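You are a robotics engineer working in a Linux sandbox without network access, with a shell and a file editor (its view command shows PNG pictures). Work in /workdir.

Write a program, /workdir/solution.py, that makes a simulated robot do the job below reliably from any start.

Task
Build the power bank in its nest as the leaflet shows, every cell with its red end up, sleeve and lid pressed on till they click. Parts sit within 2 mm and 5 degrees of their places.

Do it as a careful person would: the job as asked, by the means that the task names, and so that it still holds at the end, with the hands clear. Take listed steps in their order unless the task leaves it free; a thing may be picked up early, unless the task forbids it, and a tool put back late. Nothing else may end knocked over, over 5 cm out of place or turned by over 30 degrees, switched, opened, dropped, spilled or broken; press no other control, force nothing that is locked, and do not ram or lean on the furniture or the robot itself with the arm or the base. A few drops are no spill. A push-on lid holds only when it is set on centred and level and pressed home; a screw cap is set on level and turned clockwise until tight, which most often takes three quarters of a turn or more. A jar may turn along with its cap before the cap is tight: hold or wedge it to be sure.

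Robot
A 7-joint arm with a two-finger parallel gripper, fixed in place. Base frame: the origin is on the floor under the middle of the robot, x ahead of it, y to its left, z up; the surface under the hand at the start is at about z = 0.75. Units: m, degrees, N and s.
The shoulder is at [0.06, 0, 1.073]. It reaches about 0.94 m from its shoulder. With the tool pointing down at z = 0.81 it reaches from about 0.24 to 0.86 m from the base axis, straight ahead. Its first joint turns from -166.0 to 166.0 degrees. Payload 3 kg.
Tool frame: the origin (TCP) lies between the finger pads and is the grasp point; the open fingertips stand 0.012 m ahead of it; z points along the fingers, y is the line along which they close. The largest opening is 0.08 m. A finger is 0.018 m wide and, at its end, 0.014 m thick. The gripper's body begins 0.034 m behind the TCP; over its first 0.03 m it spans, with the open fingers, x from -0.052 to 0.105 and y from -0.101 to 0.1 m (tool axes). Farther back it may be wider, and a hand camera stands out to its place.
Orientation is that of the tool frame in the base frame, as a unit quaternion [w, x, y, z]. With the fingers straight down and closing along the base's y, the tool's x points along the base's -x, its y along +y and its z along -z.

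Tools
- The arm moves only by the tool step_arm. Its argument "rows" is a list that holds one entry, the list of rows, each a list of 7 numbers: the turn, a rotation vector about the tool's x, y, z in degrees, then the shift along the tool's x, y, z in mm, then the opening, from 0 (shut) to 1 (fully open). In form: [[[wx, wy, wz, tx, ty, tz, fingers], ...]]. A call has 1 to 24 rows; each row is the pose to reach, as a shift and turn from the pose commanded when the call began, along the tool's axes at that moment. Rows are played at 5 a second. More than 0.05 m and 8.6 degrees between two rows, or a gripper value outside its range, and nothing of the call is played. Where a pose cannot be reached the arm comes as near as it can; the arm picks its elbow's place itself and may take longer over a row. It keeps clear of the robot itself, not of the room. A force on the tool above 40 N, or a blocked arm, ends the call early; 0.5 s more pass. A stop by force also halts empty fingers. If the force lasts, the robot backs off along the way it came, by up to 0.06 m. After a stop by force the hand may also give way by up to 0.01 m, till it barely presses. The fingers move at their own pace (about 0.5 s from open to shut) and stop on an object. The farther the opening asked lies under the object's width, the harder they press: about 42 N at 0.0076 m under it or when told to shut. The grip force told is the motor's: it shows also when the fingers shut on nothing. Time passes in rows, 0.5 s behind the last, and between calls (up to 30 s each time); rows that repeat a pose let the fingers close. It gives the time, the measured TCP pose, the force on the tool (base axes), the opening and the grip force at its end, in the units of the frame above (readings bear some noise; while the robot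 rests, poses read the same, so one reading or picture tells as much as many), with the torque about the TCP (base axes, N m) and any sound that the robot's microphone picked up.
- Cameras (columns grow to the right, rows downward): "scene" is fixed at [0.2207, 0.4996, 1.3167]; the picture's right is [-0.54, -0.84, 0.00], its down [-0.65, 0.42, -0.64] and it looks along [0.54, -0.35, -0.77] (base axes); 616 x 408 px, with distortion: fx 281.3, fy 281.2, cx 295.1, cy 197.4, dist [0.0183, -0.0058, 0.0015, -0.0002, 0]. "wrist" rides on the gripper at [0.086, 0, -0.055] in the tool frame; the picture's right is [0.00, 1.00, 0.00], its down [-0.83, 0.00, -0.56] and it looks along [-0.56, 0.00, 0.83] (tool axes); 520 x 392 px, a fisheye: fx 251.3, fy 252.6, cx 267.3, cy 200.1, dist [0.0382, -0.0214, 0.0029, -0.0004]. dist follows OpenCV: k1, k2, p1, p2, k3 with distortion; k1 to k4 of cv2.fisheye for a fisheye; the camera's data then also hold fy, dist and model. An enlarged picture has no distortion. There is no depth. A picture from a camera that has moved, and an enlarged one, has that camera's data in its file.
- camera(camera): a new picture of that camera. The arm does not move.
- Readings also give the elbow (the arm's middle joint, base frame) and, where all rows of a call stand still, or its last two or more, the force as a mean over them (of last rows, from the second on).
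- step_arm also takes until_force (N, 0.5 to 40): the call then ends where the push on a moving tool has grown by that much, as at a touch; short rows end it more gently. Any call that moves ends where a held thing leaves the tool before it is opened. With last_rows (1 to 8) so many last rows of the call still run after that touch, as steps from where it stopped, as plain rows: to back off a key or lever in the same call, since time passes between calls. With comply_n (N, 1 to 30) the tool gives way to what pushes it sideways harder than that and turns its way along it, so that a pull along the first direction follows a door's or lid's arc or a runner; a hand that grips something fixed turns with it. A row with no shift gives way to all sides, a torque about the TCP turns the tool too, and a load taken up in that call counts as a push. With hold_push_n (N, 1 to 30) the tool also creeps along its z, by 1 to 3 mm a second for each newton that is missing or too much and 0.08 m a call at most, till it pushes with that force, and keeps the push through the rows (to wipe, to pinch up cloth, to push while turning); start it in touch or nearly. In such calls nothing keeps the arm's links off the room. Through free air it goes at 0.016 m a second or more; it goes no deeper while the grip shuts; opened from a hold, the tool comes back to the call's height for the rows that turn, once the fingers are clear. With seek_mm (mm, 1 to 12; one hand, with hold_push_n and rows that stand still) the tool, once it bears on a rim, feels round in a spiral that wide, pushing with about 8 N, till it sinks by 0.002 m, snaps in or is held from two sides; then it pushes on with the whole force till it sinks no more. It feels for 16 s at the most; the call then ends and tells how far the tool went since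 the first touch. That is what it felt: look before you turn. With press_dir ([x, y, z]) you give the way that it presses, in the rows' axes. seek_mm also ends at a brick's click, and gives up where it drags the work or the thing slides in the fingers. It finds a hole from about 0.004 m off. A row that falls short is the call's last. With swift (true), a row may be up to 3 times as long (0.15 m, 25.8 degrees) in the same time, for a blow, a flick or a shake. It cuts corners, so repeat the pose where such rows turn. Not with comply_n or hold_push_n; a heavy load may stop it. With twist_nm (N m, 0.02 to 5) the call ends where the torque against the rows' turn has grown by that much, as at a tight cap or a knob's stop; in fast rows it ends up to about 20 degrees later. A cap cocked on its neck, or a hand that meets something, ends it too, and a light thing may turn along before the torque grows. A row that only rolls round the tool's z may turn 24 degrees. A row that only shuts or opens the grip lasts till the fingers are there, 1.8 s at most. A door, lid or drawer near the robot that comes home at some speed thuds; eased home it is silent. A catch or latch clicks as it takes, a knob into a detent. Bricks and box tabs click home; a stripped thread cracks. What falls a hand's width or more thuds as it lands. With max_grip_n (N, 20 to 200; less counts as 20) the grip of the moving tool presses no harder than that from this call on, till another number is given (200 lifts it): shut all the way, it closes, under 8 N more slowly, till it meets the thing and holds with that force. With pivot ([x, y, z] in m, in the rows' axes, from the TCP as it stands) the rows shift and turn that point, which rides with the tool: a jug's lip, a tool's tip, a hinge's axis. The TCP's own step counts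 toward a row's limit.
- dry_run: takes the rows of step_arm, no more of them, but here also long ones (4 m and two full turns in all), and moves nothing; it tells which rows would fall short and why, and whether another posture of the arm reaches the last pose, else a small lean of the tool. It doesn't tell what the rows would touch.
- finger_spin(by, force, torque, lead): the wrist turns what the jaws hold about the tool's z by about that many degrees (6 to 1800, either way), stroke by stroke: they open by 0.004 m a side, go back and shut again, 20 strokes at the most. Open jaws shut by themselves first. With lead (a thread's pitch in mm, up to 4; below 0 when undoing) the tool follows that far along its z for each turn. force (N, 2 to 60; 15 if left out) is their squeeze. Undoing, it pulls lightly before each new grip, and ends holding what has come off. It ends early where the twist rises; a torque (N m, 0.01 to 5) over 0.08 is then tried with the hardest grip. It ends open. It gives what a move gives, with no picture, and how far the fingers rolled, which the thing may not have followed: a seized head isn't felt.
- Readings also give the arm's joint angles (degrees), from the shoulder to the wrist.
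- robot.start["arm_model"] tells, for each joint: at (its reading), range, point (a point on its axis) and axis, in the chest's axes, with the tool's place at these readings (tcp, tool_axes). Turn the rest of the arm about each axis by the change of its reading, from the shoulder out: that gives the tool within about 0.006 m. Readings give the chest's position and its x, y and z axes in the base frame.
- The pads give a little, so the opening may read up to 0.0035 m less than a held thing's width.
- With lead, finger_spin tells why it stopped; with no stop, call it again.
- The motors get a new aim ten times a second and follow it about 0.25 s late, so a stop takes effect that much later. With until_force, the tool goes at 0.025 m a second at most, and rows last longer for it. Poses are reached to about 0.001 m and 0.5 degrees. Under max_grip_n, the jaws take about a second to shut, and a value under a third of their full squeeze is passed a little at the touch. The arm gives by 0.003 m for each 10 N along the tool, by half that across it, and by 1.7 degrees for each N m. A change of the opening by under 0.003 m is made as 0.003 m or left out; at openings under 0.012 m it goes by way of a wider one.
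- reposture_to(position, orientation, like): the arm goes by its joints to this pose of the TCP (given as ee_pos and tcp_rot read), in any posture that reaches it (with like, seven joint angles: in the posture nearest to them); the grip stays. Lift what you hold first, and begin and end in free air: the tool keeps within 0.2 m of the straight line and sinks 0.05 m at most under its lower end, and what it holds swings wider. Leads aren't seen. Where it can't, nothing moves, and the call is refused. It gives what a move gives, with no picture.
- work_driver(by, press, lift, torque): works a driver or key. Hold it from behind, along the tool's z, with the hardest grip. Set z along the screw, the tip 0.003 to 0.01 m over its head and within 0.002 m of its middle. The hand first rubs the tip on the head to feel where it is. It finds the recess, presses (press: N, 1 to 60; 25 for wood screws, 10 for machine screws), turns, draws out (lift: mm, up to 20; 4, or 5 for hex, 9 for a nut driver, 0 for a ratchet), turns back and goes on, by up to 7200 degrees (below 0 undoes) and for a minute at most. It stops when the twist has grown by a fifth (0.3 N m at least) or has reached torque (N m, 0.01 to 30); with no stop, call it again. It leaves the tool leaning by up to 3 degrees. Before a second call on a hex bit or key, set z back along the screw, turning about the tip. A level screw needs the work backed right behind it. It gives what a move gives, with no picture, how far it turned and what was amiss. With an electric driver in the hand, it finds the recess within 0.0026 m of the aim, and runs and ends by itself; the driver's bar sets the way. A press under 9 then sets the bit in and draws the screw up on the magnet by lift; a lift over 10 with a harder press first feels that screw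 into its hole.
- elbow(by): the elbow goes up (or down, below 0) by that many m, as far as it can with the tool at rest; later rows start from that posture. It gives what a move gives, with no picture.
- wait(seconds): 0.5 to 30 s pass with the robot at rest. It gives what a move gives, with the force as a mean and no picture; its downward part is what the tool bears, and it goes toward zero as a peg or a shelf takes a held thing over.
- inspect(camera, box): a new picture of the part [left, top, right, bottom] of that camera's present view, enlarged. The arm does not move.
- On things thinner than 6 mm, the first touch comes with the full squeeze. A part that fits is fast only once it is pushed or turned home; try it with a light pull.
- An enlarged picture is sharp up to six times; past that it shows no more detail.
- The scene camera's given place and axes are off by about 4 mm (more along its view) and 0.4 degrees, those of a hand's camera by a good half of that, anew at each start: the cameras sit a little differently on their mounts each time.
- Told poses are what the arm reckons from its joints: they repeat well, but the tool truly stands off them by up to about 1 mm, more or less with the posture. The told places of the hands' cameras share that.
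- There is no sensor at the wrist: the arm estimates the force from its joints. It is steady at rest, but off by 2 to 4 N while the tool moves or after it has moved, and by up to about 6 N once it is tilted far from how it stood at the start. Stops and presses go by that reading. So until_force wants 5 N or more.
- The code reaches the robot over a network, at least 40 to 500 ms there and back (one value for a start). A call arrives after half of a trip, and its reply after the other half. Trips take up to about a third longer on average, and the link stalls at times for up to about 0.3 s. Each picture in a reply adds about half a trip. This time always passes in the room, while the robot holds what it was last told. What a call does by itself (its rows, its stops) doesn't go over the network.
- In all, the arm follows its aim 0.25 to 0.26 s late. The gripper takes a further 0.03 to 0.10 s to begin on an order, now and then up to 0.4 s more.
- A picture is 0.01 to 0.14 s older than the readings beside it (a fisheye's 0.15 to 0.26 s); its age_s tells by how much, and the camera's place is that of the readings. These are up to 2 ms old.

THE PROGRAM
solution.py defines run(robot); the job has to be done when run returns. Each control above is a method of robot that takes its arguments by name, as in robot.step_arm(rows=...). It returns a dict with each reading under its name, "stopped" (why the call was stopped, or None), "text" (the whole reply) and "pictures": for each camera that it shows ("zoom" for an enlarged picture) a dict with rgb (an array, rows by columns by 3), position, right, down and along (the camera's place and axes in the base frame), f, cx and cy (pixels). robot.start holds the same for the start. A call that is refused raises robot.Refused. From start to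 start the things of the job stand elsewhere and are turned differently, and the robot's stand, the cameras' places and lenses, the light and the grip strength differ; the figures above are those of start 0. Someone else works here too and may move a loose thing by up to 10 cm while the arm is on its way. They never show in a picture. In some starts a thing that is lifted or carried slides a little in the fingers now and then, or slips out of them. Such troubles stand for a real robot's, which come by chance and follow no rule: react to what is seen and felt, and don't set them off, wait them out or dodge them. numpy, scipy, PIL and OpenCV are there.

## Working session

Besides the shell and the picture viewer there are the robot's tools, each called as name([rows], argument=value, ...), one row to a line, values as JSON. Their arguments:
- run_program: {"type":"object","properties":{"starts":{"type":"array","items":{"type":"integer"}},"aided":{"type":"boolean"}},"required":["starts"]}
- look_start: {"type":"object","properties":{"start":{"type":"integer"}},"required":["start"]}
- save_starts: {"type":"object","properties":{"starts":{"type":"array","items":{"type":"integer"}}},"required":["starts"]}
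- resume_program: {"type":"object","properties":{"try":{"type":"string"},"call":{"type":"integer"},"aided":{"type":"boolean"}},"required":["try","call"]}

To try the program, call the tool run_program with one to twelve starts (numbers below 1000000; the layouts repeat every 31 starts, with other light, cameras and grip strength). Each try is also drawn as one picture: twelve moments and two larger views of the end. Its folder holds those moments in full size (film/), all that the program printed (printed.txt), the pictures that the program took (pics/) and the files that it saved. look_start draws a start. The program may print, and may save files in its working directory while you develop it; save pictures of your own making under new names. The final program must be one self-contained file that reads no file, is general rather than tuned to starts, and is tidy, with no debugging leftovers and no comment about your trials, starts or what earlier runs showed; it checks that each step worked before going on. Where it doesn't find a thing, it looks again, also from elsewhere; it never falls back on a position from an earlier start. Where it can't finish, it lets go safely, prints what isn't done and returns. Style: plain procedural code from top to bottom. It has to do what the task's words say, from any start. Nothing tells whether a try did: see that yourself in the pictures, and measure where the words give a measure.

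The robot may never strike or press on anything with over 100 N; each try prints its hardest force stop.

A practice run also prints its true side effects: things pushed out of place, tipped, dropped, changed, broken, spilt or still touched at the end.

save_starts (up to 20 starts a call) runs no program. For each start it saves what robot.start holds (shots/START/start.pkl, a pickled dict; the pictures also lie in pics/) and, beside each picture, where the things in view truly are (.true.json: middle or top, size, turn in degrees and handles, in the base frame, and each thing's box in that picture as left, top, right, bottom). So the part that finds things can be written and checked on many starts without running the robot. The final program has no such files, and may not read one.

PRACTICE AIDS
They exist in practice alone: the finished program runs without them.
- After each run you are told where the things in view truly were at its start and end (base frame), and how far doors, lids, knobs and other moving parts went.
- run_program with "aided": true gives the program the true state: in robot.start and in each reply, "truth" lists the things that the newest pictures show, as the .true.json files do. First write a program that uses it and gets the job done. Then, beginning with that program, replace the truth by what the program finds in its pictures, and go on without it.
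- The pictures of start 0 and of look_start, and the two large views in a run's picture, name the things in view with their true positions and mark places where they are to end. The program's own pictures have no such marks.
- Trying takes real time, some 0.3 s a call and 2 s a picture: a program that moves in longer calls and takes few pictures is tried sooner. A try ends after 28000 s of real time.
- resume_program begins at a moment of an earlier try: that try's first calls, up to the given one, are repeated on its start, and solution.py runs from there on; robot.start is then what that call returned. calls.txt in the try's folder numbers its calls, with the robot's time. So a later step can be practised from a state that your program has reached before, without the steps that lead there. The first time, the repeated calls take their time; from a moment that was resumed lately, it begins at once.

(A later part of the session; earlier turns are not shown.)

```bash
cd /workdir; cat src/60_plan.py
```

```text
# ---------------------------------------------------------------- choosing grasps and places

RACK_PITCH = 34 * MM
RACK_SLOTS = [(-0.14, 0.04 + RACK_PITCH * i) for i in range(6)]
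RACK_HEIGHT = 3.8 * MM
BEHIND_RACK = (-0.07, 0.14, 0.043)
PLATE_REST, REST_HEIGHT = (-0.025, 0.165), 11 * MM
FIXTURES = [
    (shift(0.2, 0, -0.05), np.array([0.43, 1.0, 0.05])),                            # the bench
    (shift(-0.14, 0.125, 0.002), np.array([0.04, 0.105, 0.002])),                   # the cell rack
    (shift(*PLATE_REST, 0.0015), np.array([0.03, 0.03, 0.0015])),                   # the plate's rest
    (shift(*PLATE_REST, 0.005), np.array([0.017, 0.027, 0.005])),
    (shift(0, -0.6, 0.04), np.array([0.2, 0.205, 0.04])),                           # other work, right and left
    (shift(0, 0.6, 0.021), np.array([0.2, 0.215, 0.021])),
]
LEAFLET = (shift(-4 * MM) @ turn("y", 35) @ shift(0.1, 0, 0.16), np.array([0.1, 0.25, 0.18]))
OTHER_LEAFLETS = [shift(0.19, -0.5), shift(0.19, 0.5)]
# What the fingers close on, in mm: its length, width and top, and how far down they take it to seat
# it and to shift it about.
HANDLES = {"plate": (69, 47, 1.5, 3.6, 3.6), "spacer": (69, 47, 20, 9.5, 14), "cap": (69, 47, 12, 9, 10.3),
           "board": (42, 14, 16.6, 9.5, 12.5), "sleeve": (75, 53, 72, 15, 15), "lid": (75, 53, 11, 5.3, 9.3)}
# The same for a flat part that has fallen over: its length, its width and the height of the middle of its sides.
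SIDES = {"plate": (69, 47, 0.8), "spacer": (69, 47, 10), "cap": (69, 47, 6), "board": (56, 36, 0.6),
         "lid": (75, 53, 8.2)}
LEANS = (0, -15, 15, -25, 28, -33, -42)


def obstacles(job, without=(), doubt=0.0):
    """The boxes of the things on the bench. Those of loose parts are widened by the doubt about their places,
    but for the cells, which lie too close together for that."""
    leaflets = [(foot @ LEAFLET[0], LEAFLET[1]) for foot in [job.leaflet, *OTHER_LEAFLETS]]
    boxes = [(job.bench @ pose, half) for pose, half in FIXTURES + leaflets] + boxes_of("nest", job.nest)
    for parts, wider in ((job.built, 0.0), (job.loose, doubt)):
        for part in parts:
            if not any(part is other for other in without):
                boxes += [(pose, half + wider * (part.name != "cell") * (1 - np.abs(pose[2, :3])))
                          for pose, half in boxes_of(part.name, part.pose)]
    return boxes


def hand_fits(tool, opening, boxes, room=0.7 * MM):
    return (gap_to(apply(tool, finger_points(opening)), boxes).min() > room
            and gap_to(apply(tool, PALM_POINTS), boxes).min() > room + 5 * MM)


def is_upright(pose):
    return pose[2, 2] > 0.9


def grasp_of(pose, width, cost):
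    return SimpleNamespace(pose=pose, width=width, cost=cost, opening=min(width + 9 * MM, FULL_OPENING), feels=False)


def grasps_from_above(length, width, tips, leans, offsets, cost=0.0):
    """Grasps across the width of a level frame, with the fingers' lowest point at a given height."""
    grasps = []
    for flip in (0, 180):
        for lean in leans:
            angle = np.radians(abs(lean))
            height = tips + (7.5 * np.cos(angle) + 4.5 * np.sin(angle) + 4.5) * MM
            for offset in np.array(offsets) * (length / 2 - 10 * MM):
                pose = turn("z", flip) @ shift(offset, 0, height) @ turn("y", -lean) @ DOWN
                grasps.append(grasp_of(pose, width, cost + abs(lean) / 8 + abs(offset) / (10 * MM)))
    return grasps


def turned(grasps, frame):
    return [SimpleNamespace(**{**vars(grasp), "pose": frame @ grasp.pose}) for grasp in grasps]


def upright_grasps(name, seating):
    length, width, top, seat_depth, shift_depth = np.array(HANDLES[name]) * MM
    tips = top - (seat_depth if seating else shift_depth)
    leans, offsets = ((0, -10, 10), (0, 0.4, -0.4)) if seating else (LEANS, (0, 0.5, 1, -0.6, -1))
    grasps = grasps_from_above(length, width, tips, leans, offsets)
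    if not (seating and name == "sleeve"):
        grasps += turned(grasps_from_above(width, length, tips, leans, offsets, 2.5), turn("z", 90))
    if name == "plate":
        by_the_ends = turned(grasps_from_above(width, length, 1.5 * MM, (0,), (0,), 8.5), turn("z", 90))
        for grasp in grasps_from_above(length, width, 1.5 * MM, (0,), (0, 0.5, -0.5), 6) + by_the_ends:
            grasp.feels = True
            grasps.append(grasp)
    return grasps


def lying_grasps(name):
    """Grasps from above on a cell or the sleeve that lies with its y, or the sleeve's x, up."""
    level = pose_of(rotation=[[0, 1, 0], [0, 0, 1], [1, 0, 0]])
    if name == "cell":
        across = [grasp for depth, cost in ((5, 1), (2.5, 5)) for grasp in grasps_from_above(
            CELL_LENGTH, 2 * CELL_RADIUS, -depth * MM, LEANS, (0, 0.6, -0.6, 1.1, -1.1), cost)]
        by_the_ends = grasps_from_above(26 * MM, CELL_LENGTH, -6 * MM, LEANS, (0, 1, -1))
        return turned(across + turned(by_the_ends, turn("z", 90)), shift(z=CELL_LENGTH / 2) @ level)
    grasps = []
    for roll, width, height in ((0, 75, 53), (180, 75, 53), (90, 53, 75), (-90, 53, 75)):
        flat = grasps_from_above(72 * MM, width * MM, (height / 2 - 20) * MM, (0, -15, 15, -30), (0, 0.6, -0.6))
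        grasps += turned(flat, turn("z", roll) @ shift(z=36 * MM) @ level)
    return grasps


def fallen_grasps(part, leans):
    """Grasps from above, near either edge, on the sides of a flat part that lies any way up."""
    length, width, height = np.array(SIDES[part.name]) * MM
    floor, grasps = apply(part.pose, points_of(part.name))[:, 2].min(), []
    for way, along, across in ((0, length, width), (90, width, length)):
        frame = part.pose @ turn("z", way) @ shift(z=height)
        spots = apply(frame, [[side * (along / 2 - 5.5 * MM), 0, 0] for side in (-1, 1)])
        level = turn("z", heading(frame[:3, 1]) - 90) @ turn("x", 90 - angle_between(frame[:3, 1], UP))
        for spot in spots[spots[:, 2] > spots[:, 2].max() - 8 * MM]:
            from_above = grasps_from_above(along, across, max(-8 * MM, floor + 1.5 * MM - spot[2]), leans, [0])
            grasps += turned(from_above, inverse(part.pose) @ shift(*spot) @ level)
    for grasp in grasps:
        grasp.feels = part.name == "plate" and abs(part.pose[2, 2]) > 0.99
    body = boxes_of(part.name, np.eye(4))
    return [grasp for grasp in grasps if gap_to(apply(grasp.pose, PALM_POINTS), body).min() > 4 * MM]


def upending_grasps(name):
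    """Grasps on the top end with the hand at 45 degrees, so that it leans as much with the part
    lying as with the part standing."""
    leaning = turn("z", -90) @ turn("y", -45) @ DOWN
    if name == "cell":
        return [grasp_of(shift(0, 6.2 * MM, CELL_LENGTH + 1.5 * MM) @ leaning, 2 * CELL_RADIUS, 0)]
    return [grasp_of(turn("z", roll) @ shift(0, (height / 2 - 11) * MM, 64 * MM) @ leaning, width * MM, 0)
            for roll, width, height in ((0, 75, 53), (180, 75, 53), (90, 53, 75), (-90, 53, 75))]


def bottom_end_grasps(name):
    return turned(upending_grasps(name), end_for_end(name, np.eye(4)))


def seating_grasps(name):
    return upending_grasps(name) if name == "cell" else upright_grasps(name, True)


def backed(tool, by):
    return tool @ shift(z=-by)


def withdrawn(tool):
    return raised(backed(tool, 20 * MM), 30 * MM)


def pick_cost(job, pose, grasp, boxes):
    """How awkward a grasp is. One that has failed there is dearer, and out of the question after a second time."""
    tool = pose @ grasp.pose
    failures = sum(distance(tool, other) < 8 * MM and abs(tool[:3, 1] @ other[:3, 1]) > 0.9
                   for other in job.failed_grasps)
    if failures > 1 or tool[2, 2] > -0.6 or abs(tool[2, 1]) > 0.3 or not within_reach(job, tool):
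        return np.inf
    if not all(hand_fits(backed(tool, by), grasp.opening, boxes) for by in (0, 20 * MM, 60 * MM)):
        return np.inf
    costs = postures(job, [backed(tool, 65 * MM), tool, raised(tool, 30 * MM)])[1]
    return grasp.cost + 8 * failures + costs.min(initial=np.inf)


def can_set_down(tool, grasp, boxes):
    return tool[2, 2] < -0.5 and abs(tool[2, 1]) < 0.3 and hand_fits(tool, grasp.width + 4 * MM, boxes, 0.3 * MM)


def place_cost(job, pose, grasp, boxes):
    tool = pose @ grasp.pose
    if not within_reach(job, tool) or not can_set_down(tool, grasp, boxes):
        return np.inf
    return postures(job, [raised(tool, 70 * MM), tool, withdrawn(tool)])[1].min(initial=np.inf)


def cheapest(options, cost_of, enough=8):
    """The cheapest of (lower bound, option) pairs, found without costing them all; None if none will do."""
    best, best_cost, found = None, np.inf, 0
    for bound, option in sorted(options, key=lambda pair: pair[0]):
        if bound >= best_cost or found >= enough:
            break
        cost = cost_of(option)
        found += np.isfinite(cost)
        if cost < best_cost:
            best, best_cost = option, cost
    return best, best_cost


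def best_move(job, part, grasps, places, without=(), then=None):
    """The grasp and the place, out of (cost, pose) pairs, that suit each other and the arm best.
    then(pose) adds what the next step would cost from a place."""
    boxes = obstacles(job, [part, *without], 4 * MM)
    chosen, later = {}, {}

    def cost_of_place(index, grasp):
        bound, pose = places[index]
        cost = bound + place_cost(job, pose, grasp, boxes)
        if then and np.isfinite(cost):
            if index not in later:
                later[index] = then(pose)
            cost += later[index]
        return cost

    def cost_of_grasp(grasp):
        cost = pick_cost(job, part.pose, grasp, boxes)
        if not np.isfinite(cost):
            return cost
        options = [(bound, index) for index, (bound, _) in enumerate(places)]
        chosen[id(grasp)], more = cheapest(options, lambda index: cost_of_place(index, grasp), 24 if not then else 6)
        return cost + more

    grasp, cost = cheapest([(grasp.cost, grasp) for grasp in grasps], cost_of_grasp, 4)
    return grasp and SimpleNamespace(part=part, grasp=grasp, place=places[chosen[id(grasp)]][1], cost=cost, seats=False)


def next_pick_cost(job, part, grasps, without):
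    """What taking the part with one of these grasps would cost, as a function of where it is put."""
    boxes = obstacles(job, [part, *without], 4 * MM)
    return lambda pose: cheapest([(g.cost, g) for g in grasps], lambda g: pick_cost(job, pose, g, boxes), 2)[1]


def free_places(job, part, attitude, bearings, radius, away_from=None):
    """Poses on the bare bench, with their costs: the roomier, the nearer to where the part is and the nearer
    to a radius from the shoulder, the cheaper. The attitude is turned to these bearings from the shoulder's line."""
    points = apply(attitude, points_of(part.name))
    attitude = shift(*-points.mean(0)[:2], -points[:, 2].min()) @ attitude
    spots = apply(job.bench, [[x, y, 0] for x in np.arange(-0.16, 0.13, 0.02) for y in np.arange(-0.3, 0.31, 0.02)])
    boxes = obstacles(job, [part])[1:]
    room = gap_to(spots + 5 * MM * UP, boxes)
    costs = (np.maximum(0, np.abs(np.linalg.norm((spots - job.shoulder)[:, :2], axis=1) - radius) - 0.05) / 0.04
             + np.maximum(0, 0.08 - room) / 0.02 + np.linalg.norm(spots - middle_of(part), axis=1) / 0.15
             + np.maximum(0, 0.16 - np.linalg.norm(spots - job.nest[:3, 3], axis=1)) / 0.03)
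    if away_from:
        room[np.linalg.norm(spots - middle_of(away_from), axis=1) < 0.17] = 0
    places, taken = [], []
    for i in np.argsort(costs):
        if room[i] > 0.045 and len(taken) < 14 and all(np.linalg.norm(spots[i] - spot) > 0.035 for spot in taken):
            taken.append(spots[i])
            for bearing, cost in bearings:
                pose = shift(*spots[i]) @ turn("z", heading(spots[i] - job.shoulder) + bearing) @ attitude
                if gap_to(apply(pose, points_of(part.name)), boxes).min() > 10 * MM:
                    places.append((costs[i] + cost, pose))
    return places


def free_slots(job, cell):
    """The empty slots of the rack, as poses of a cell that lies there either way round
    with its red end standing out of the row."""
    places = []
    for x, y in RACK_SLOTS:
        middle = job.bench @ shift(x, y, RACK_HEIGHT + CELL_RADIUS)
        cost = np.linalg.norm(middle_of(cell) - middle[:3, 3]) / 0.1
        for way in (90, -90):
            for out in (16, 20):
                pose = middle @ turn("z", way) @ turn("x", 90) @ shift(z=out * MM - CELL_LENGTH / 2)
                if gap_to(apply(pose, points_of("cell")), loose_boxes(job, cell)).min(initial=1) > 5 * MM:
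                    places.append((cost + out / 20, pose))
    return places


def loose_boxes(job, without=None):
    return [box for part in job.loose if part is not without for box in boxes_of(part.name, part.pose)]


def attitude_of(pose):
    """How a part would rest on the bench, with its heading taken out: that of its x when it stands,
    else that of its z."""
    most = np.abs(pose[2, :3]).argmax()
    upward = pose[:3, most] * np.sign(pose[2, most])
    righting = np.radians(angle_between(upward, UP)) * unit(np.cross(upward, UP))
    level = step_of(np.r_[0, 0, 0, righting]) @ pose_of(rotation=pose[:3, :3])
    return turn("z", -heading(level[:3, 0 if most == 2 else 2])) @ level


def righting_move(job, part, without, away_from):
    """A move that turns a fallen flat part as far toward upright as the hand can, to be let go on an edge;
    or else one that lays it where that can be done. The board first has to lean on its sockets."""
    grasps, bearings = fallen_grasps(part, LEANS + (-46,)), [(bearing, 0) for bearing in range(0, 360, 30)]
    turns = [(axis, tilt) for tilt in (30, 55, 82, 90) for axis in "xy"]
    turns = turns[:4] + [("x", 128)] if part.name == "board" else turns
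    useful = []
    for attitude in [np.eye(4)] + [turn(axis, sign * tilt) for axis, tilt in turns for sign in (1, -1)]:
        if angle_between(attitude[:3, 2], UP) < angle_between(part.pose[:3, 2], UP) - 15:
            resting = resting_pose(part.name, attitude)
            fitting = [grasp for grasp in grasps if can_set_down(resting @ grasp.pose, grasp, FIXTURES[:1])]
            plan = best_move(job, part, fitting, free_places(job, part, attitude, bearings, 0.6, away_from), without)
            if plan:
                return plan
            useful += fitting
    places = free_places(job, part, pose_of(rotation=part.pose[:3, :3]), bearings, 0.6, away_from)
    return best_move(job, part, grasps, places, without, next_pick_cost(job, part, useful, without))


def handier_move(job, part, without=(), away_from=None):
    """A move that brings a part nearer to being seated: turned round, stood up or fetched nearer."""
    name = part.name
    if name in SIDES and not is_upright(part.pose):
        return righting_move(job, part, without, away_from)
    seatable = next_pick_cost(job, part, seating_grasps(name), without)
    toward_robot = [(180 + off, abs(abs(off) - 30) / 30) for off in (-50, -30, 0, 30, 50)]
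    if name == "cell":
        grasps = lying_grasps(name)
        tilted = abs(part.pose[2, 2]) > 0.2
        if tilted:
            grasps += upending_grasps(name) + bottom_end_grasps(name)
        in_the_rack = free_slots(job, part)
        on_the_bench = free_places(job, part, ON_ITS_FACE, toward_robot, 0.62, away_from)
        return (best_move(job, part, grasps, in_the_rack, without, seatable)
                or best_move(job, part, grasps, on_the_bench, without, seatable)
                or (tilted and best_move(job, part, grasps, in_the_rack + on_the_bench, without)))
    standing = free_places(job, part, np.eye(4), [(bearing, 0) for bearing in range(0, 360, 30)], 0.63, away_from)
    if name != "sleeve" or is_upright(part.pose):
        return best_move(job, part, upright_grasps(name, False), standing, without, seatable)
    upending = best_move(job, part, upending_grasps(name), standing, without, seatable)
    if upending and (upending.cost < 14 or part.moves):
        return upending
    upendable = next_pick_cost(job, part, upending_grasps(name), without)
    if part.pose[2, 2] < -0.7:
        lying = free_places(job, part, ON_ITS_FACE, toward_robot + [(way, 3) for way in (0, 60, -60)], 0.70, away_from)
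        lying += [(cost, pose @ turn("z", 180)) for cost, pose in lying]
        return best_move(job, part, bottom_end_grasps(name), lying, without)
    lying = free_places(job, part, attitude_of(part.pose), toward_robot, 0.70, away_from)
    return best_move(job, part, lying_grasps(name), lying, without, upendable) or upending


def plan_for(job, part, seats, without=()):
    """The next move on the way from where a part is to its seat; its field seats tells if it is the last."""
    direct = best_move(job, part, seating_grasps(part.name), seats, without)
    if direct and (direct.cost < 12 or part.moves):
        detour = None
    else:
        detour = handier_move(job, part, without)
    if direct and not detour:
        direct.seats = True
    return detour or direct


def next_move(job, parts, seats):
    """The next move toward seating one of some like parts, the first if it can be;
    if need be, that of another part which is in the way."""
    for part in parts:
        stands = part.name == "cell" and abs(part.pose[2, 2]) > 0.8
        for _ in range(12 if stands else 1):
            plan = plan_for(job, part, seats)
            if plan:
                return plan
            part.pose = part.pose @ turn("z", 30 * stands)
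        if np.linalg.norm((middle_of(part) - job.nest[:3, 3])[:2]) < 0.08:
            break
    part = parts[0]
    for other in sorted(job.loose, key=lambda other: np.linalg.norm(middle_of(other) - middle_of(part))):
        near = np.linalg.norm(middle_of(other) - middle_of(part)) < 0.17
        if other.name != part.name and near and plan_for(job, part, seats, [other]):
            plan = handier_move(job, other, away_from=part)
            if plan:
                return plan
    return None


def drag_for(job, part):
    """A way to draw a part with the shut fingertips to where it has more room: the tool's poses at
    the start and at the end. There is none for a part high on the stack, which that would upset."""
    boxes, points, middle = obstacles(job, [part]), apply(part.pose, points_of(part.name)), middle_of(part)
    if np.linalg.norm((middle - job.nest[:3, 3])[:2]) < 0.05 and points[:, 2].max() > job.bench[2, 3] + 0.06:
        return None

    def room(way):
        low = [np.minimum(gap_to(points + share * way, boxes[1:]), 0.02).mean() for share in (0.2, 0.5, 1)]
        return np.mean(low) + 0.2 * min(gap_to((middle + way + 0.06 * UP)[None], boxes[1:])[0], 0.12)

    ways = [turn("z", bearing)[:3, 0] * 0.06 for bearing in range(0, 360, 30)]
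    ways = sorted((way for way in ways if apply(inverse(job.bench), middle + way)[0] > -0.17), key=room)[:-6:-1]
    spots = [middle] + [0.3 * middle + 0.7 * points[(points @ way).argmax()] for way in ways]
    for lean in (0, 20, -20, 40, -40):
        for spot in spots:
            under = np.linalg.norm((points - spot)[:, :2], axis=1) < 0.012
            spot = shift(*spot[:2], points[under, 2].max(initial=middle[2]) + 12 * MM)
            for bearing in heading(middle - job.shoulder) + np.arange(0, 360, 20):
                start = spot @ turn("z", bearing) @ turn("y", lean) @ DOWN
                if not all(hand_fits(raised(start, height), 0, boxes) for height in (-3 * MM, 0.04)):
                    continue
                for way in ways:
                    tools = [raised(start, 0.04), start, shift(*way / 2) @ start, shift(*way) @ start]
                    if all(hand_fits(tool, 0, boxes) for tool in tools[2:]) and len(postures(job, tools)[0]):
                        return start, tools[-1]
    return None
```

```bash
cd /workdir; cat src/40_arm.py src/50_look.py
```

```text
# ---------------------------------------------------------------- the arm

FULL_OPENING = 80 * MM
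CARRYING_STEP = 11 * MM
ANY_REASON = [""]
DOWN = turn("y", 180)


def take_reading(job, reply):
    w, x, y, z = reply["tcp_rot"]
    job.reply = reply
    job.tool = pose_of(reply["ee_pos"], Rotation.from_quat([x, y, z, w]).as_matrix())
    job.joints = np.array(reply["joint angles"], float)
    job.opening = reply["opening"]
    job.clicks += any(word in str(reply.get("heard")) for word in ("snap", "click"))


def arm_frames(job, joints):
    """For rows of joint angles: the tool's places and axes, and the joints' places and axes."""
    model, chest = job.arm, job.chest
    rotation, offset = np.tile(np.eye(3), (len(joints), 1, 1)), np.zeros((len(joints), 3))
    places, axes = [], []
    for i in range(7):
        point, axis = chest + model["point"][i], unit(np.array(model["axis"][i], float))
        places.append(rotation @ point + offset)
        axes.append(rotation @ axis)
        cross, angle = np.cross(np.eye(3), axis), np.radians(joints[:, i] - model["at"][i])[:, None, None]
        rotation = rotation @ (np.eye(3) + np.sin(angle) * cross + (1 - np.cos(angle)) * (cross @ cross))
        offset = places[-1] - rotation @ point
    return (rotation @ (chest + model["tcp"]) + offset, rotation @ np.array(model["tool_axes"]).T,
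            np.stack(places, 1), np.stack(axes, 1))


def tool_poses(job, joints):
    tcp, rotation, _, _ = arm_frames(job, joints)
    return np.array([pose_of(*frame) for frame in zip(tcp, Rotation.from_matrix(rotation).as_matrix())])


def solve_joints(job, goal, joints, rounds):
    """Draws rows of joint angles to a tool pose, or each to its own, the third joint held.
    Gives them and which arrived."""
    low, high = np.array(job.arm["range"]).T
    for _ in range(rounds):
        tcp, rotation, places, axes = arm_frames(job, joints)
        twist = Rotation.from_matrix(goal[..., :3, :3] @ rotation.transpose(0, 2, 1)).as_rotvec()
        error = np.c_[goal[..., :3, 3] - tcp, 0.3 * twist]
        rates = np.concatenate([np.cross(axes, tcp[:, None] - places), 0.3 * axes], 2)
        rates[:, 2] = 0
        normal = rates.transpose(0, 2, 1) @ rates + 1e-4 * np.eye(6)
        change = np.degrees(rates @ np.linalg.solve(normal, error[..., None]))[..., 0]
        joints = np.clip(joints + change / np.maximum(1, np.abs(change).max(1, keepdims=True) / 20), low, high)
    return joints, np.linalg.norm(error, axis=1) < 0.5 * MM


def within_reach(job, goal):
    return np.linalg.norm(apply(goal, [0, 0, -0.207]) - job.shoulder) < 0.805


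def postures(job, goals):
    """Postures for the first of some tool poses from which the arm can go on through the others,
    the most comfortable first, and their costs."""
    if not all(within_reach(job, goal) for goal in goals):
        return np.zeros((0, 7)), np.zeros(0)
    low, high = np.array(job.arm["range"]).T
    bearing = heading(goals[0][:3, 3] - job.shoulder)
    seeds = np.array([[bearing - swivel, 40, swivel, 105, forearm, 35, roll] for swivel in (-30, -15, 0, 15, 30)
                      for forearm in (-100, 0, 100) for roll in (-160, -45, 70)], float)
    first, good = solve_joints(job, goals[0], seeds, 35)
    first = first[good]
    if len(first) == 0:
        return first, np.zeros(0)
    first = first[np.unique(np.round(first[:, [2, 4, 6]] / 5), axis=0, return_index=True)[1]]
    joints, costs = first, np.zeros(len(first))
    for goal in goals:
        joints, good = solve_joints(job, goal, joints, 10)
        margin = np.minimum(joints - low, high - joints)
        margin[:, 3] -= 18
        cost = ((joints[:, 2] / 30)**2 + np.sum(np.maximum(0, 22 - margin)**2, 1) / 100
                + np.maximum(0, 22 - joints[:, 5]) / 8 + np.abs(joints - first).max(1) / 40)
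        wrist_height = arm_frames(job, joints)[2][:, 4, 2] - job.bench[2, 3]
        costs = np.maximum(costs, np.where(good & (margin.min(1) > 2) & (wrist_height > 0.085), cost, np.inf))
    order = np.argsort(costs)[:np.isfinite(costs).sum()]
    return first[order], costs[order]


def next_postures(job, goals):
    """The same postures, in an order that also counts how far the arm is from each."""
    choices, costs = postures(job, goals)
    return choices[np.argsort(costs + np.abs(choices - job.joints).max(1) / 150)]


def lose(job, part):
    """Notes that a part is no longer known to be where it was."""
    job.loose = [other for other in job.loose if other is not part]
    job.last_seen[part.name] = part


def check_hold(job):
    if job.held and job.opening < job.held.width - 4 * MM:
        name = job.held.name
        lose(job, part_of(name, job.tool @ job.held.pose))
        job.held = None
        raise Trouble(f"the {name} slipped out of the fingers")


def poses_between(start, goal, step):
    way = vector_of(inverse(start) @ goal)
    count = int(max(1, np.ceil(np.linalg.norm(way[:3]) / step), np.ceil(np.degrees(np.linalg.norm(way[3:])) / 6)))
    return [start @ step_of(way * k / count) for k in range(1, count + 1)]


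def move(job, goal, step=40 * MM, guard=None, rest=0, may_stop=(), push=None, via=()):
    """Moves the tool straight to a pose, or via others, by at most step a row. With a guard (N) the move ends
    at a touch; with a push (N) the tool keeps bearing on what is ahead of it.
    Tells whether it was stopped; but for that touch a stop is trouble, unless may_stop names its reason."""
    options = {"until_force": guard} if guard else {"hold_push_n": push} if push else {}
    ends = [job.aim, *via, goal]
    poses = [pose for start, end in zip(ends, ends[1:]) for pose in poses_between(start, end, step)] + [goal] * rest
    while poses:
        played, poses = poses[:24], poses[24:]
        ways = [vector_of(inverse(job.aim) @ pose) for pose in played]
        rows = np.array([[*np.degrees(way[3:]), *way[:3] / MM, job.fingers / FULL_OPENING] for way in ways])
        rows = stress_rows(job, rows, len(via))  # DEV
        take_reading(job, job.robot.step_arm(rows=[rows.tolist()], **options))
        stopped = job.reply["stopped"]
        job.aim = job.tool if stopped or push else played[-1]
        job.aim = job.aim if stopped or push else played[len(rows) - 1]  # DEV
        log(job, "carry" if len(via) else "move", goal); stress_drop(job)  # DEV
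        check_hold(job)
        if stopped and any(reason in stopped for reason in ["force"] * bool(guard) + list(may_stop)):
            return True
        if stopped and (job.held or "left the tool" not in stopped):
            raise Trouble(f"the arm was stopped: {stopped}")
        if stopped:
            poses = poses_between(job.aim, goal, step) + [goal] * rest
    return False


def move_exactly(job, goal, tolerance=0.35 * MM, step=10 * MM):
    """Moves to a pose and makes up for what the joints' friction leaves over."""
    move(job, goal, step, rest=1)
    for _ in range(4):
        miss = inverse(job.tool) @ goal
        if np.linalg.norm(miss[:3, 3]) < tolerance:
            break
        move(job, job.aim @ step_of(0.8 * vector_of(miss)), rest=1)


def approach(job, goal, step):
    """Moves the empty hand in among the things on the bench, and takes it back if it meets one."""
    start = job.aim
    if move(job, goal, step, guard=9, rest=1):
        move(job, start, 10 * MM)
        raise Trouble("the hand met something")


def set_fingers(job, opening):
    job.fingers = float(np.clip(opening, 0, FULL_OPENING))
    move(job, job.aim, rest=2)


def raised(pose, height):
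    return shift(z=height) @ pose


def moved_points(job, poses, joints):
    """For each of some tool poses and postures: points on the hand, on its load and under the wrist."""
    points = np.concatenate([PALM_POINTS[::2], finger_points(job.opening)])
    if job.held:
        points = np.concatenate([points, apply(job.held.pose, points_of(job.held.name))])
    wrist = arm_frames(job, joints)[2][:, 4, None] + box_points(np.zeros(3), np.full(3, 0.062), 0.03)
    return np.concatenate([np.array([apply(pose, points) for pose in poses]), wrist], 1)


def path_is_clear(job, start, end, boxes):
    """Whether the hand and the wrist keep off the boxes from one posture to another."""
    joints = np.linspace(start, end, 3 + int(np.abs(end - start).max() / 2.5))
    points = moved_points(job, tool_poses(job, joints), joints).reshape(-1, 3)
    return gap_to(points[points[:, 2] < job.bench[2, 3] + 0.3], boxes).min(initial=1) > 7 * MM


def swing(job, goal, joints, depth=0):
    """Goes by the joints to a posture; in halves where the robot won't take it in one."""
    x, y, z, w = Rotation.from_matrix(goal[:3, :3]).as_quat().tolist()
    try:
        reply = job.robot.reposture_to(position=goal[:3, 3].tolist(), orientation=[w, x, y, z], like=joints.tolist())
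    except job.robot.Refused as refusal:
        if depth == 2:
            raise Trouble(f"the arm can't get there: {refusal}")
        halfway = (job.joints + joints) / 2
        swing(job, tool_poses(job, halfway[None])[0], halfway, depth + 1)
        swing(job, goal, joints, depth + 1)
        return
    take_reading(job, reply)
    job.aim = job.tool if reply["stopped"] else goal
    log(job, "swing", goal)  # DEV
    check_hold(job)
    if reply["stopped"]:
        raise Trouble(f"the arm was stopped: {reply['stopped']}")


def lifted(job, pose, joints, height):
    """A tool pose and its posture, raised to a height as far as the arm can."""
    (higher,), reached = solve_joints(job, raised(pose, max(0, height - pose[2, 3])), joints[None], 12)
    return (raised(pose, max(0, height - pose[2, 3])), higher) if reached[0] else (pose, joints)


def swing_clear(job, goal, joints, boxes):
    """Swings the empty hand to a pose, over the things on the bench. Tells whether it could."""
    start, first, end, last = job.aim, job.joints, goal, joints
    for height in min(start[2, 3], end[2, 3]) + np.array([0, 0.02, 0.04, 0.06, 0.09, 0.12, 0.16, 0.22]):
        (start, first), (end, last) = lifted(job, start, first, height), lifted(job, end, last, height)
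        if path_is_clear(job, first, last, boxes):
            if distance(start, job.aim) > MM:
                move(job, start, 20 * MM)
            swing(job, end, last)
            if distance(end, goal) > MM:
                approach(job, goal, 10 * MM)
            return True
    return False


def low_way(job, goal, end, boxes, straightness):
    """Tool poses and postures on the way to a goal that keep the load just over the things on the bench,
    or None. The joints turn evenly, but for what it takes to straighten the way and to keep it low."""
    count = 3 + int(max(np.abs(end - job.joints).max() / 4, distance(job.aim, goal) / CARRYING_STEP))
    joints = np.linspace(job.joints, end, count)
    poses = tool_poses(job, joints)
    poses[:, :3, 3] += straightness * (np.linspace(job.aim[:3, 3], goal[:3, 3], count) - poses[:, :3, 3])
    points = moved_points(job, poses, solve_joints(job, poses, joints, 12)[0])
    rises = rise_over(points.reshape(-1, 3), boxes, 14 * MM).reshape(count, -1).max(1)
    rises[[0, -1]] = rises[[0, -1]].clip(0)
    apart = np.abs(np.arange(count)[:, None] - np.arange(count))
    poses[:, 2, 3] += np.max(rises - CARRYING_STEP * (apart - 1).clip(0), 1)
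    joints, reached = solve_joints(job, poses, joints, 15)
    return (poses, joints) if reached.all() and np.abs(np.diff(joints, axis=0)).max() < 12 else None


def carry(job, goal, end, boxes):
    """Carries the load to a pose, slowly and low over the bench. Tells whether it could."""
    way = low_way(job, goal, end, boxes, 1) or low_way(job, goal, end, boxes, 0.5) or low_way(job, goal, end, boxes, 0)
    if way:
        for stretch in np.array_split(np.arange(len(way[0])), 1 + len(way[0]) // 20):
            poses, joints = way[0][stretch], way[1][stretch[-1]]
            short = move(job, poses[-1], CARRYING_STEP + 2 * MM, may_stop=["out of reach"], via=poses[:-1])
            if short or np.abs(job.joints - joints).max() > 10:
                swing(job, poses[-1], joints)
        if distance(job.aim, goal) > MM:
            move(job, goal, 8 * MM)
    return bool(way)


def travel(job, goal, onward=()):
    """Takes the tool to a pose, in a posture that suits the poses that follow. Where it can, the empty hand
    keeps higher than any loose part stands."""
    choices = next_postures(job, [goal, *onward])[:6]
    known, anywhere = obstacles(job), [(job.bench, np.array([0.25, 0.45, 0.075]))]
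    ways = [(carry, known)] if job.held else [(swing_clear, known + anywhere), (swing_clear, known)]
    if not any(way(job, goal, joints, boxes) for joints in choices for way, boxes in ways):
        raise Trouble("no clear way for the arm")


# ---------------------------------------------------------------- looking with the wrist camera

def camera_now(job):
    """The wrist camera as it stands now, without a picture."""
    return SimpleNamespace(**{**vars(job.lens), "pose": job.tool @ job.mount @ job.correction})


def look(job, points=None):
    """Takes a picture, enlarged round some points if they are given."""
    take_reading(job, job.robot.wait(seconds=0.5))
    check_hold(job)
    if points is None:
        reply = job.robot.camera(camera="wrist")
    else:
        pixels = project(camera_now(job), points)
        size = np.array(job.lens.image.shape[1::-1])
        half = np.maximum((pixels.max(0) - pixels.min(0)) / 2 + 6, 45)
        middle = np.clip((pixels.max(0) + pixels.min(0)) / 2, 30, size - 30)
        box = np.r_[np.maximum(middle - half, 0), np.minimum(middle + half, size)]
        reply = job.robot.inspect(camera="wrist", box=[int(v) for v in box])
    picture = reply["pictures"]["wrist" if points is None else "zoom"]
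    job.picture_truth = reply.get("truth")  # DEV
    view = view_of(picture, job.correction)
    job.mounts.append(vector_of(inverse(job.mount) @ inverse(job.tool) @ view.told))
    view.tool = view.told @ inverse(job.mount)
    view.boxes = hand_boxes(view.tool, job.opening)
    keep_view(job, picture, view)  # DEV
    return view


def corners_of(name, pose, margin=6 * MM):
    signs = np.array([[a, b, c] for a in (-1, 1) for b in (-1, 1) for c in (-1, 1)])
    return apply(pose, np.concatenate([middle + signs * (half + margin) for middle, half in BODIES[name]]))


def viewpoint(job, point, bearing, lean, away):
    """The tool's pose that has a point in the middle of the picture. The fingers lean toward the bearing."""
    tool = turn("z", bearing) @ turn("y", -lean) @ DOWN
    return shift(*(point - apply(tool @ job.mount, [0, 0, away]))) @ tool


def has_room_at(job, target, room):
    """Whether there is room for the hand at a pose and the arm reaches it."""
    return hand_fits(target, job.opening, obstacles(job), room) and len(postures(job, [target])[0]) > 0


def go_if_able(job, target):
    """Takes the tool to a pose if it can go there. Tells whether it did."""
    if not has_room_at(job, target, 12 * MM):
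        return False
    travel(job, target)
    return True


def go_to_look(job, point, bearing, lean, away):
    return go_if_able(job, viewpoint(job, point, bearing, lean, away))


def solve_camera(job, views, spread, height, doubt):
    """Fits the nest in each picture, and then both its pose and how the camera sits on the hand.
    The bench's height is known to within the doubt."""
    sightings = []
    for view in views:
        view.pose = view.told @ job.correction
        pose, support = fit_part([view], "nest", job.nest, spread, loose=np.array([2, 2, 2, 2, 2, 1]))
        note("nest", pose, support, job.nest)  # DEV
        if support > 0.6:
            sightings.append((view, project(view, corners_of("nest", pose, 0)), support**2))
    if len(sightings) < 3:
        raise Trouble("the nest was not seen well enough")

    def misfit(x):
        nest = shift(*x[6:9]) @ job.nest @ turn("z", x[9])
        misses = [x[:3] / (6 * MM), x[3:6] / 0.012, [(nest[2, 3] - height) / doubt]]
        for view, pixels, weight in sightings:
            view.pose = view.told @ step_of(x[:6])
            misses.append((project(view, corners_of("nest", nest, 0)) - pixels).ravel() * weight / np.sqrt(len(pixels)))
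        return np.concatenate(misses)

    x = least_squares(misfit, np.zeros(10), x_scale="jac").x
    job.correction, job.nest = step_of(x[:6]), shift(*x[6:9]) @ job.nest @ turn("z", x[9])
    print("calib", x[:3] * 1e3, np.degrees(x[3:6]), job.nest[:3, 3], np.std(misfit(x)[7:]) * 8)  # DEV


def calibrate(job):
    """Looks at the nest from several sides and feels its height, to learn how the camera sits on the hand."""
    bearing = heading(job.nest[:3, 3] - job.shoulder)
    viewpoints = (0, 0, 0.24), (-65, 0, 0.17), (10, -25, 0.17), (90, 0, 0.17), (170, 0, 0.17), (110, 25, 0.18)
    views = [look(job, corners_of("nest", job.nest, 9 * MM)) for side, lean, away in viewpoints
             if go_to_look(job, apply(job.nest, [0, 0, 10 * MM]), bearing + side, lean, away)]
    solve_camera(job, views, [8, 8, 8, 0, 0, 3], job.nest[2, 3], 0.5 * MM)
    height = touch_rim(job, bearing)
    for spread in ([3, 3, 3, 0, 0, 1], [1.5, 1.5, 1.5, 0, 0, 0.5]):
        solve_camera(job, views, spread, height, 0.05 * MM)
    job.mount = job.mount @ step_of(np.mean(job.mounts, 0))
    for part in job.loose:
        part.pose = raised(part.pose, job.nest[2, 3] - job.bench[2, 3])
    job.bench = job.nest @ turn("z", -90)


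def touch_rim(job, bearing):
    """Sets the fingertips lightly on the foot's rim and gives the height of the bench."""
    over = min((job.nest @ turn("z", flip) @ shift(z=RIM + 12 * MM) @ DOWN for flip in (0, 180)),
               key=lambda pose: abs((heading(-pose[:3, 0]) - bearing - 45 + 180) % 360 - 180))
    job.fingers = 38 * MM
    travel(job, raised(over, 30 * MM), [over])
    move(job, raised(over, 7 * MM), 10 * MM)
    if not move(job, raised(over, -9 * MM), 0.8 * MM, guard=6):
        raise Trouble("the foot's rim was not felt")
    height = job.tool[2, 3] - 12 * MM - RIM
    move(job, raised(over, 40 * MM), 15 * MM)
    return height
```

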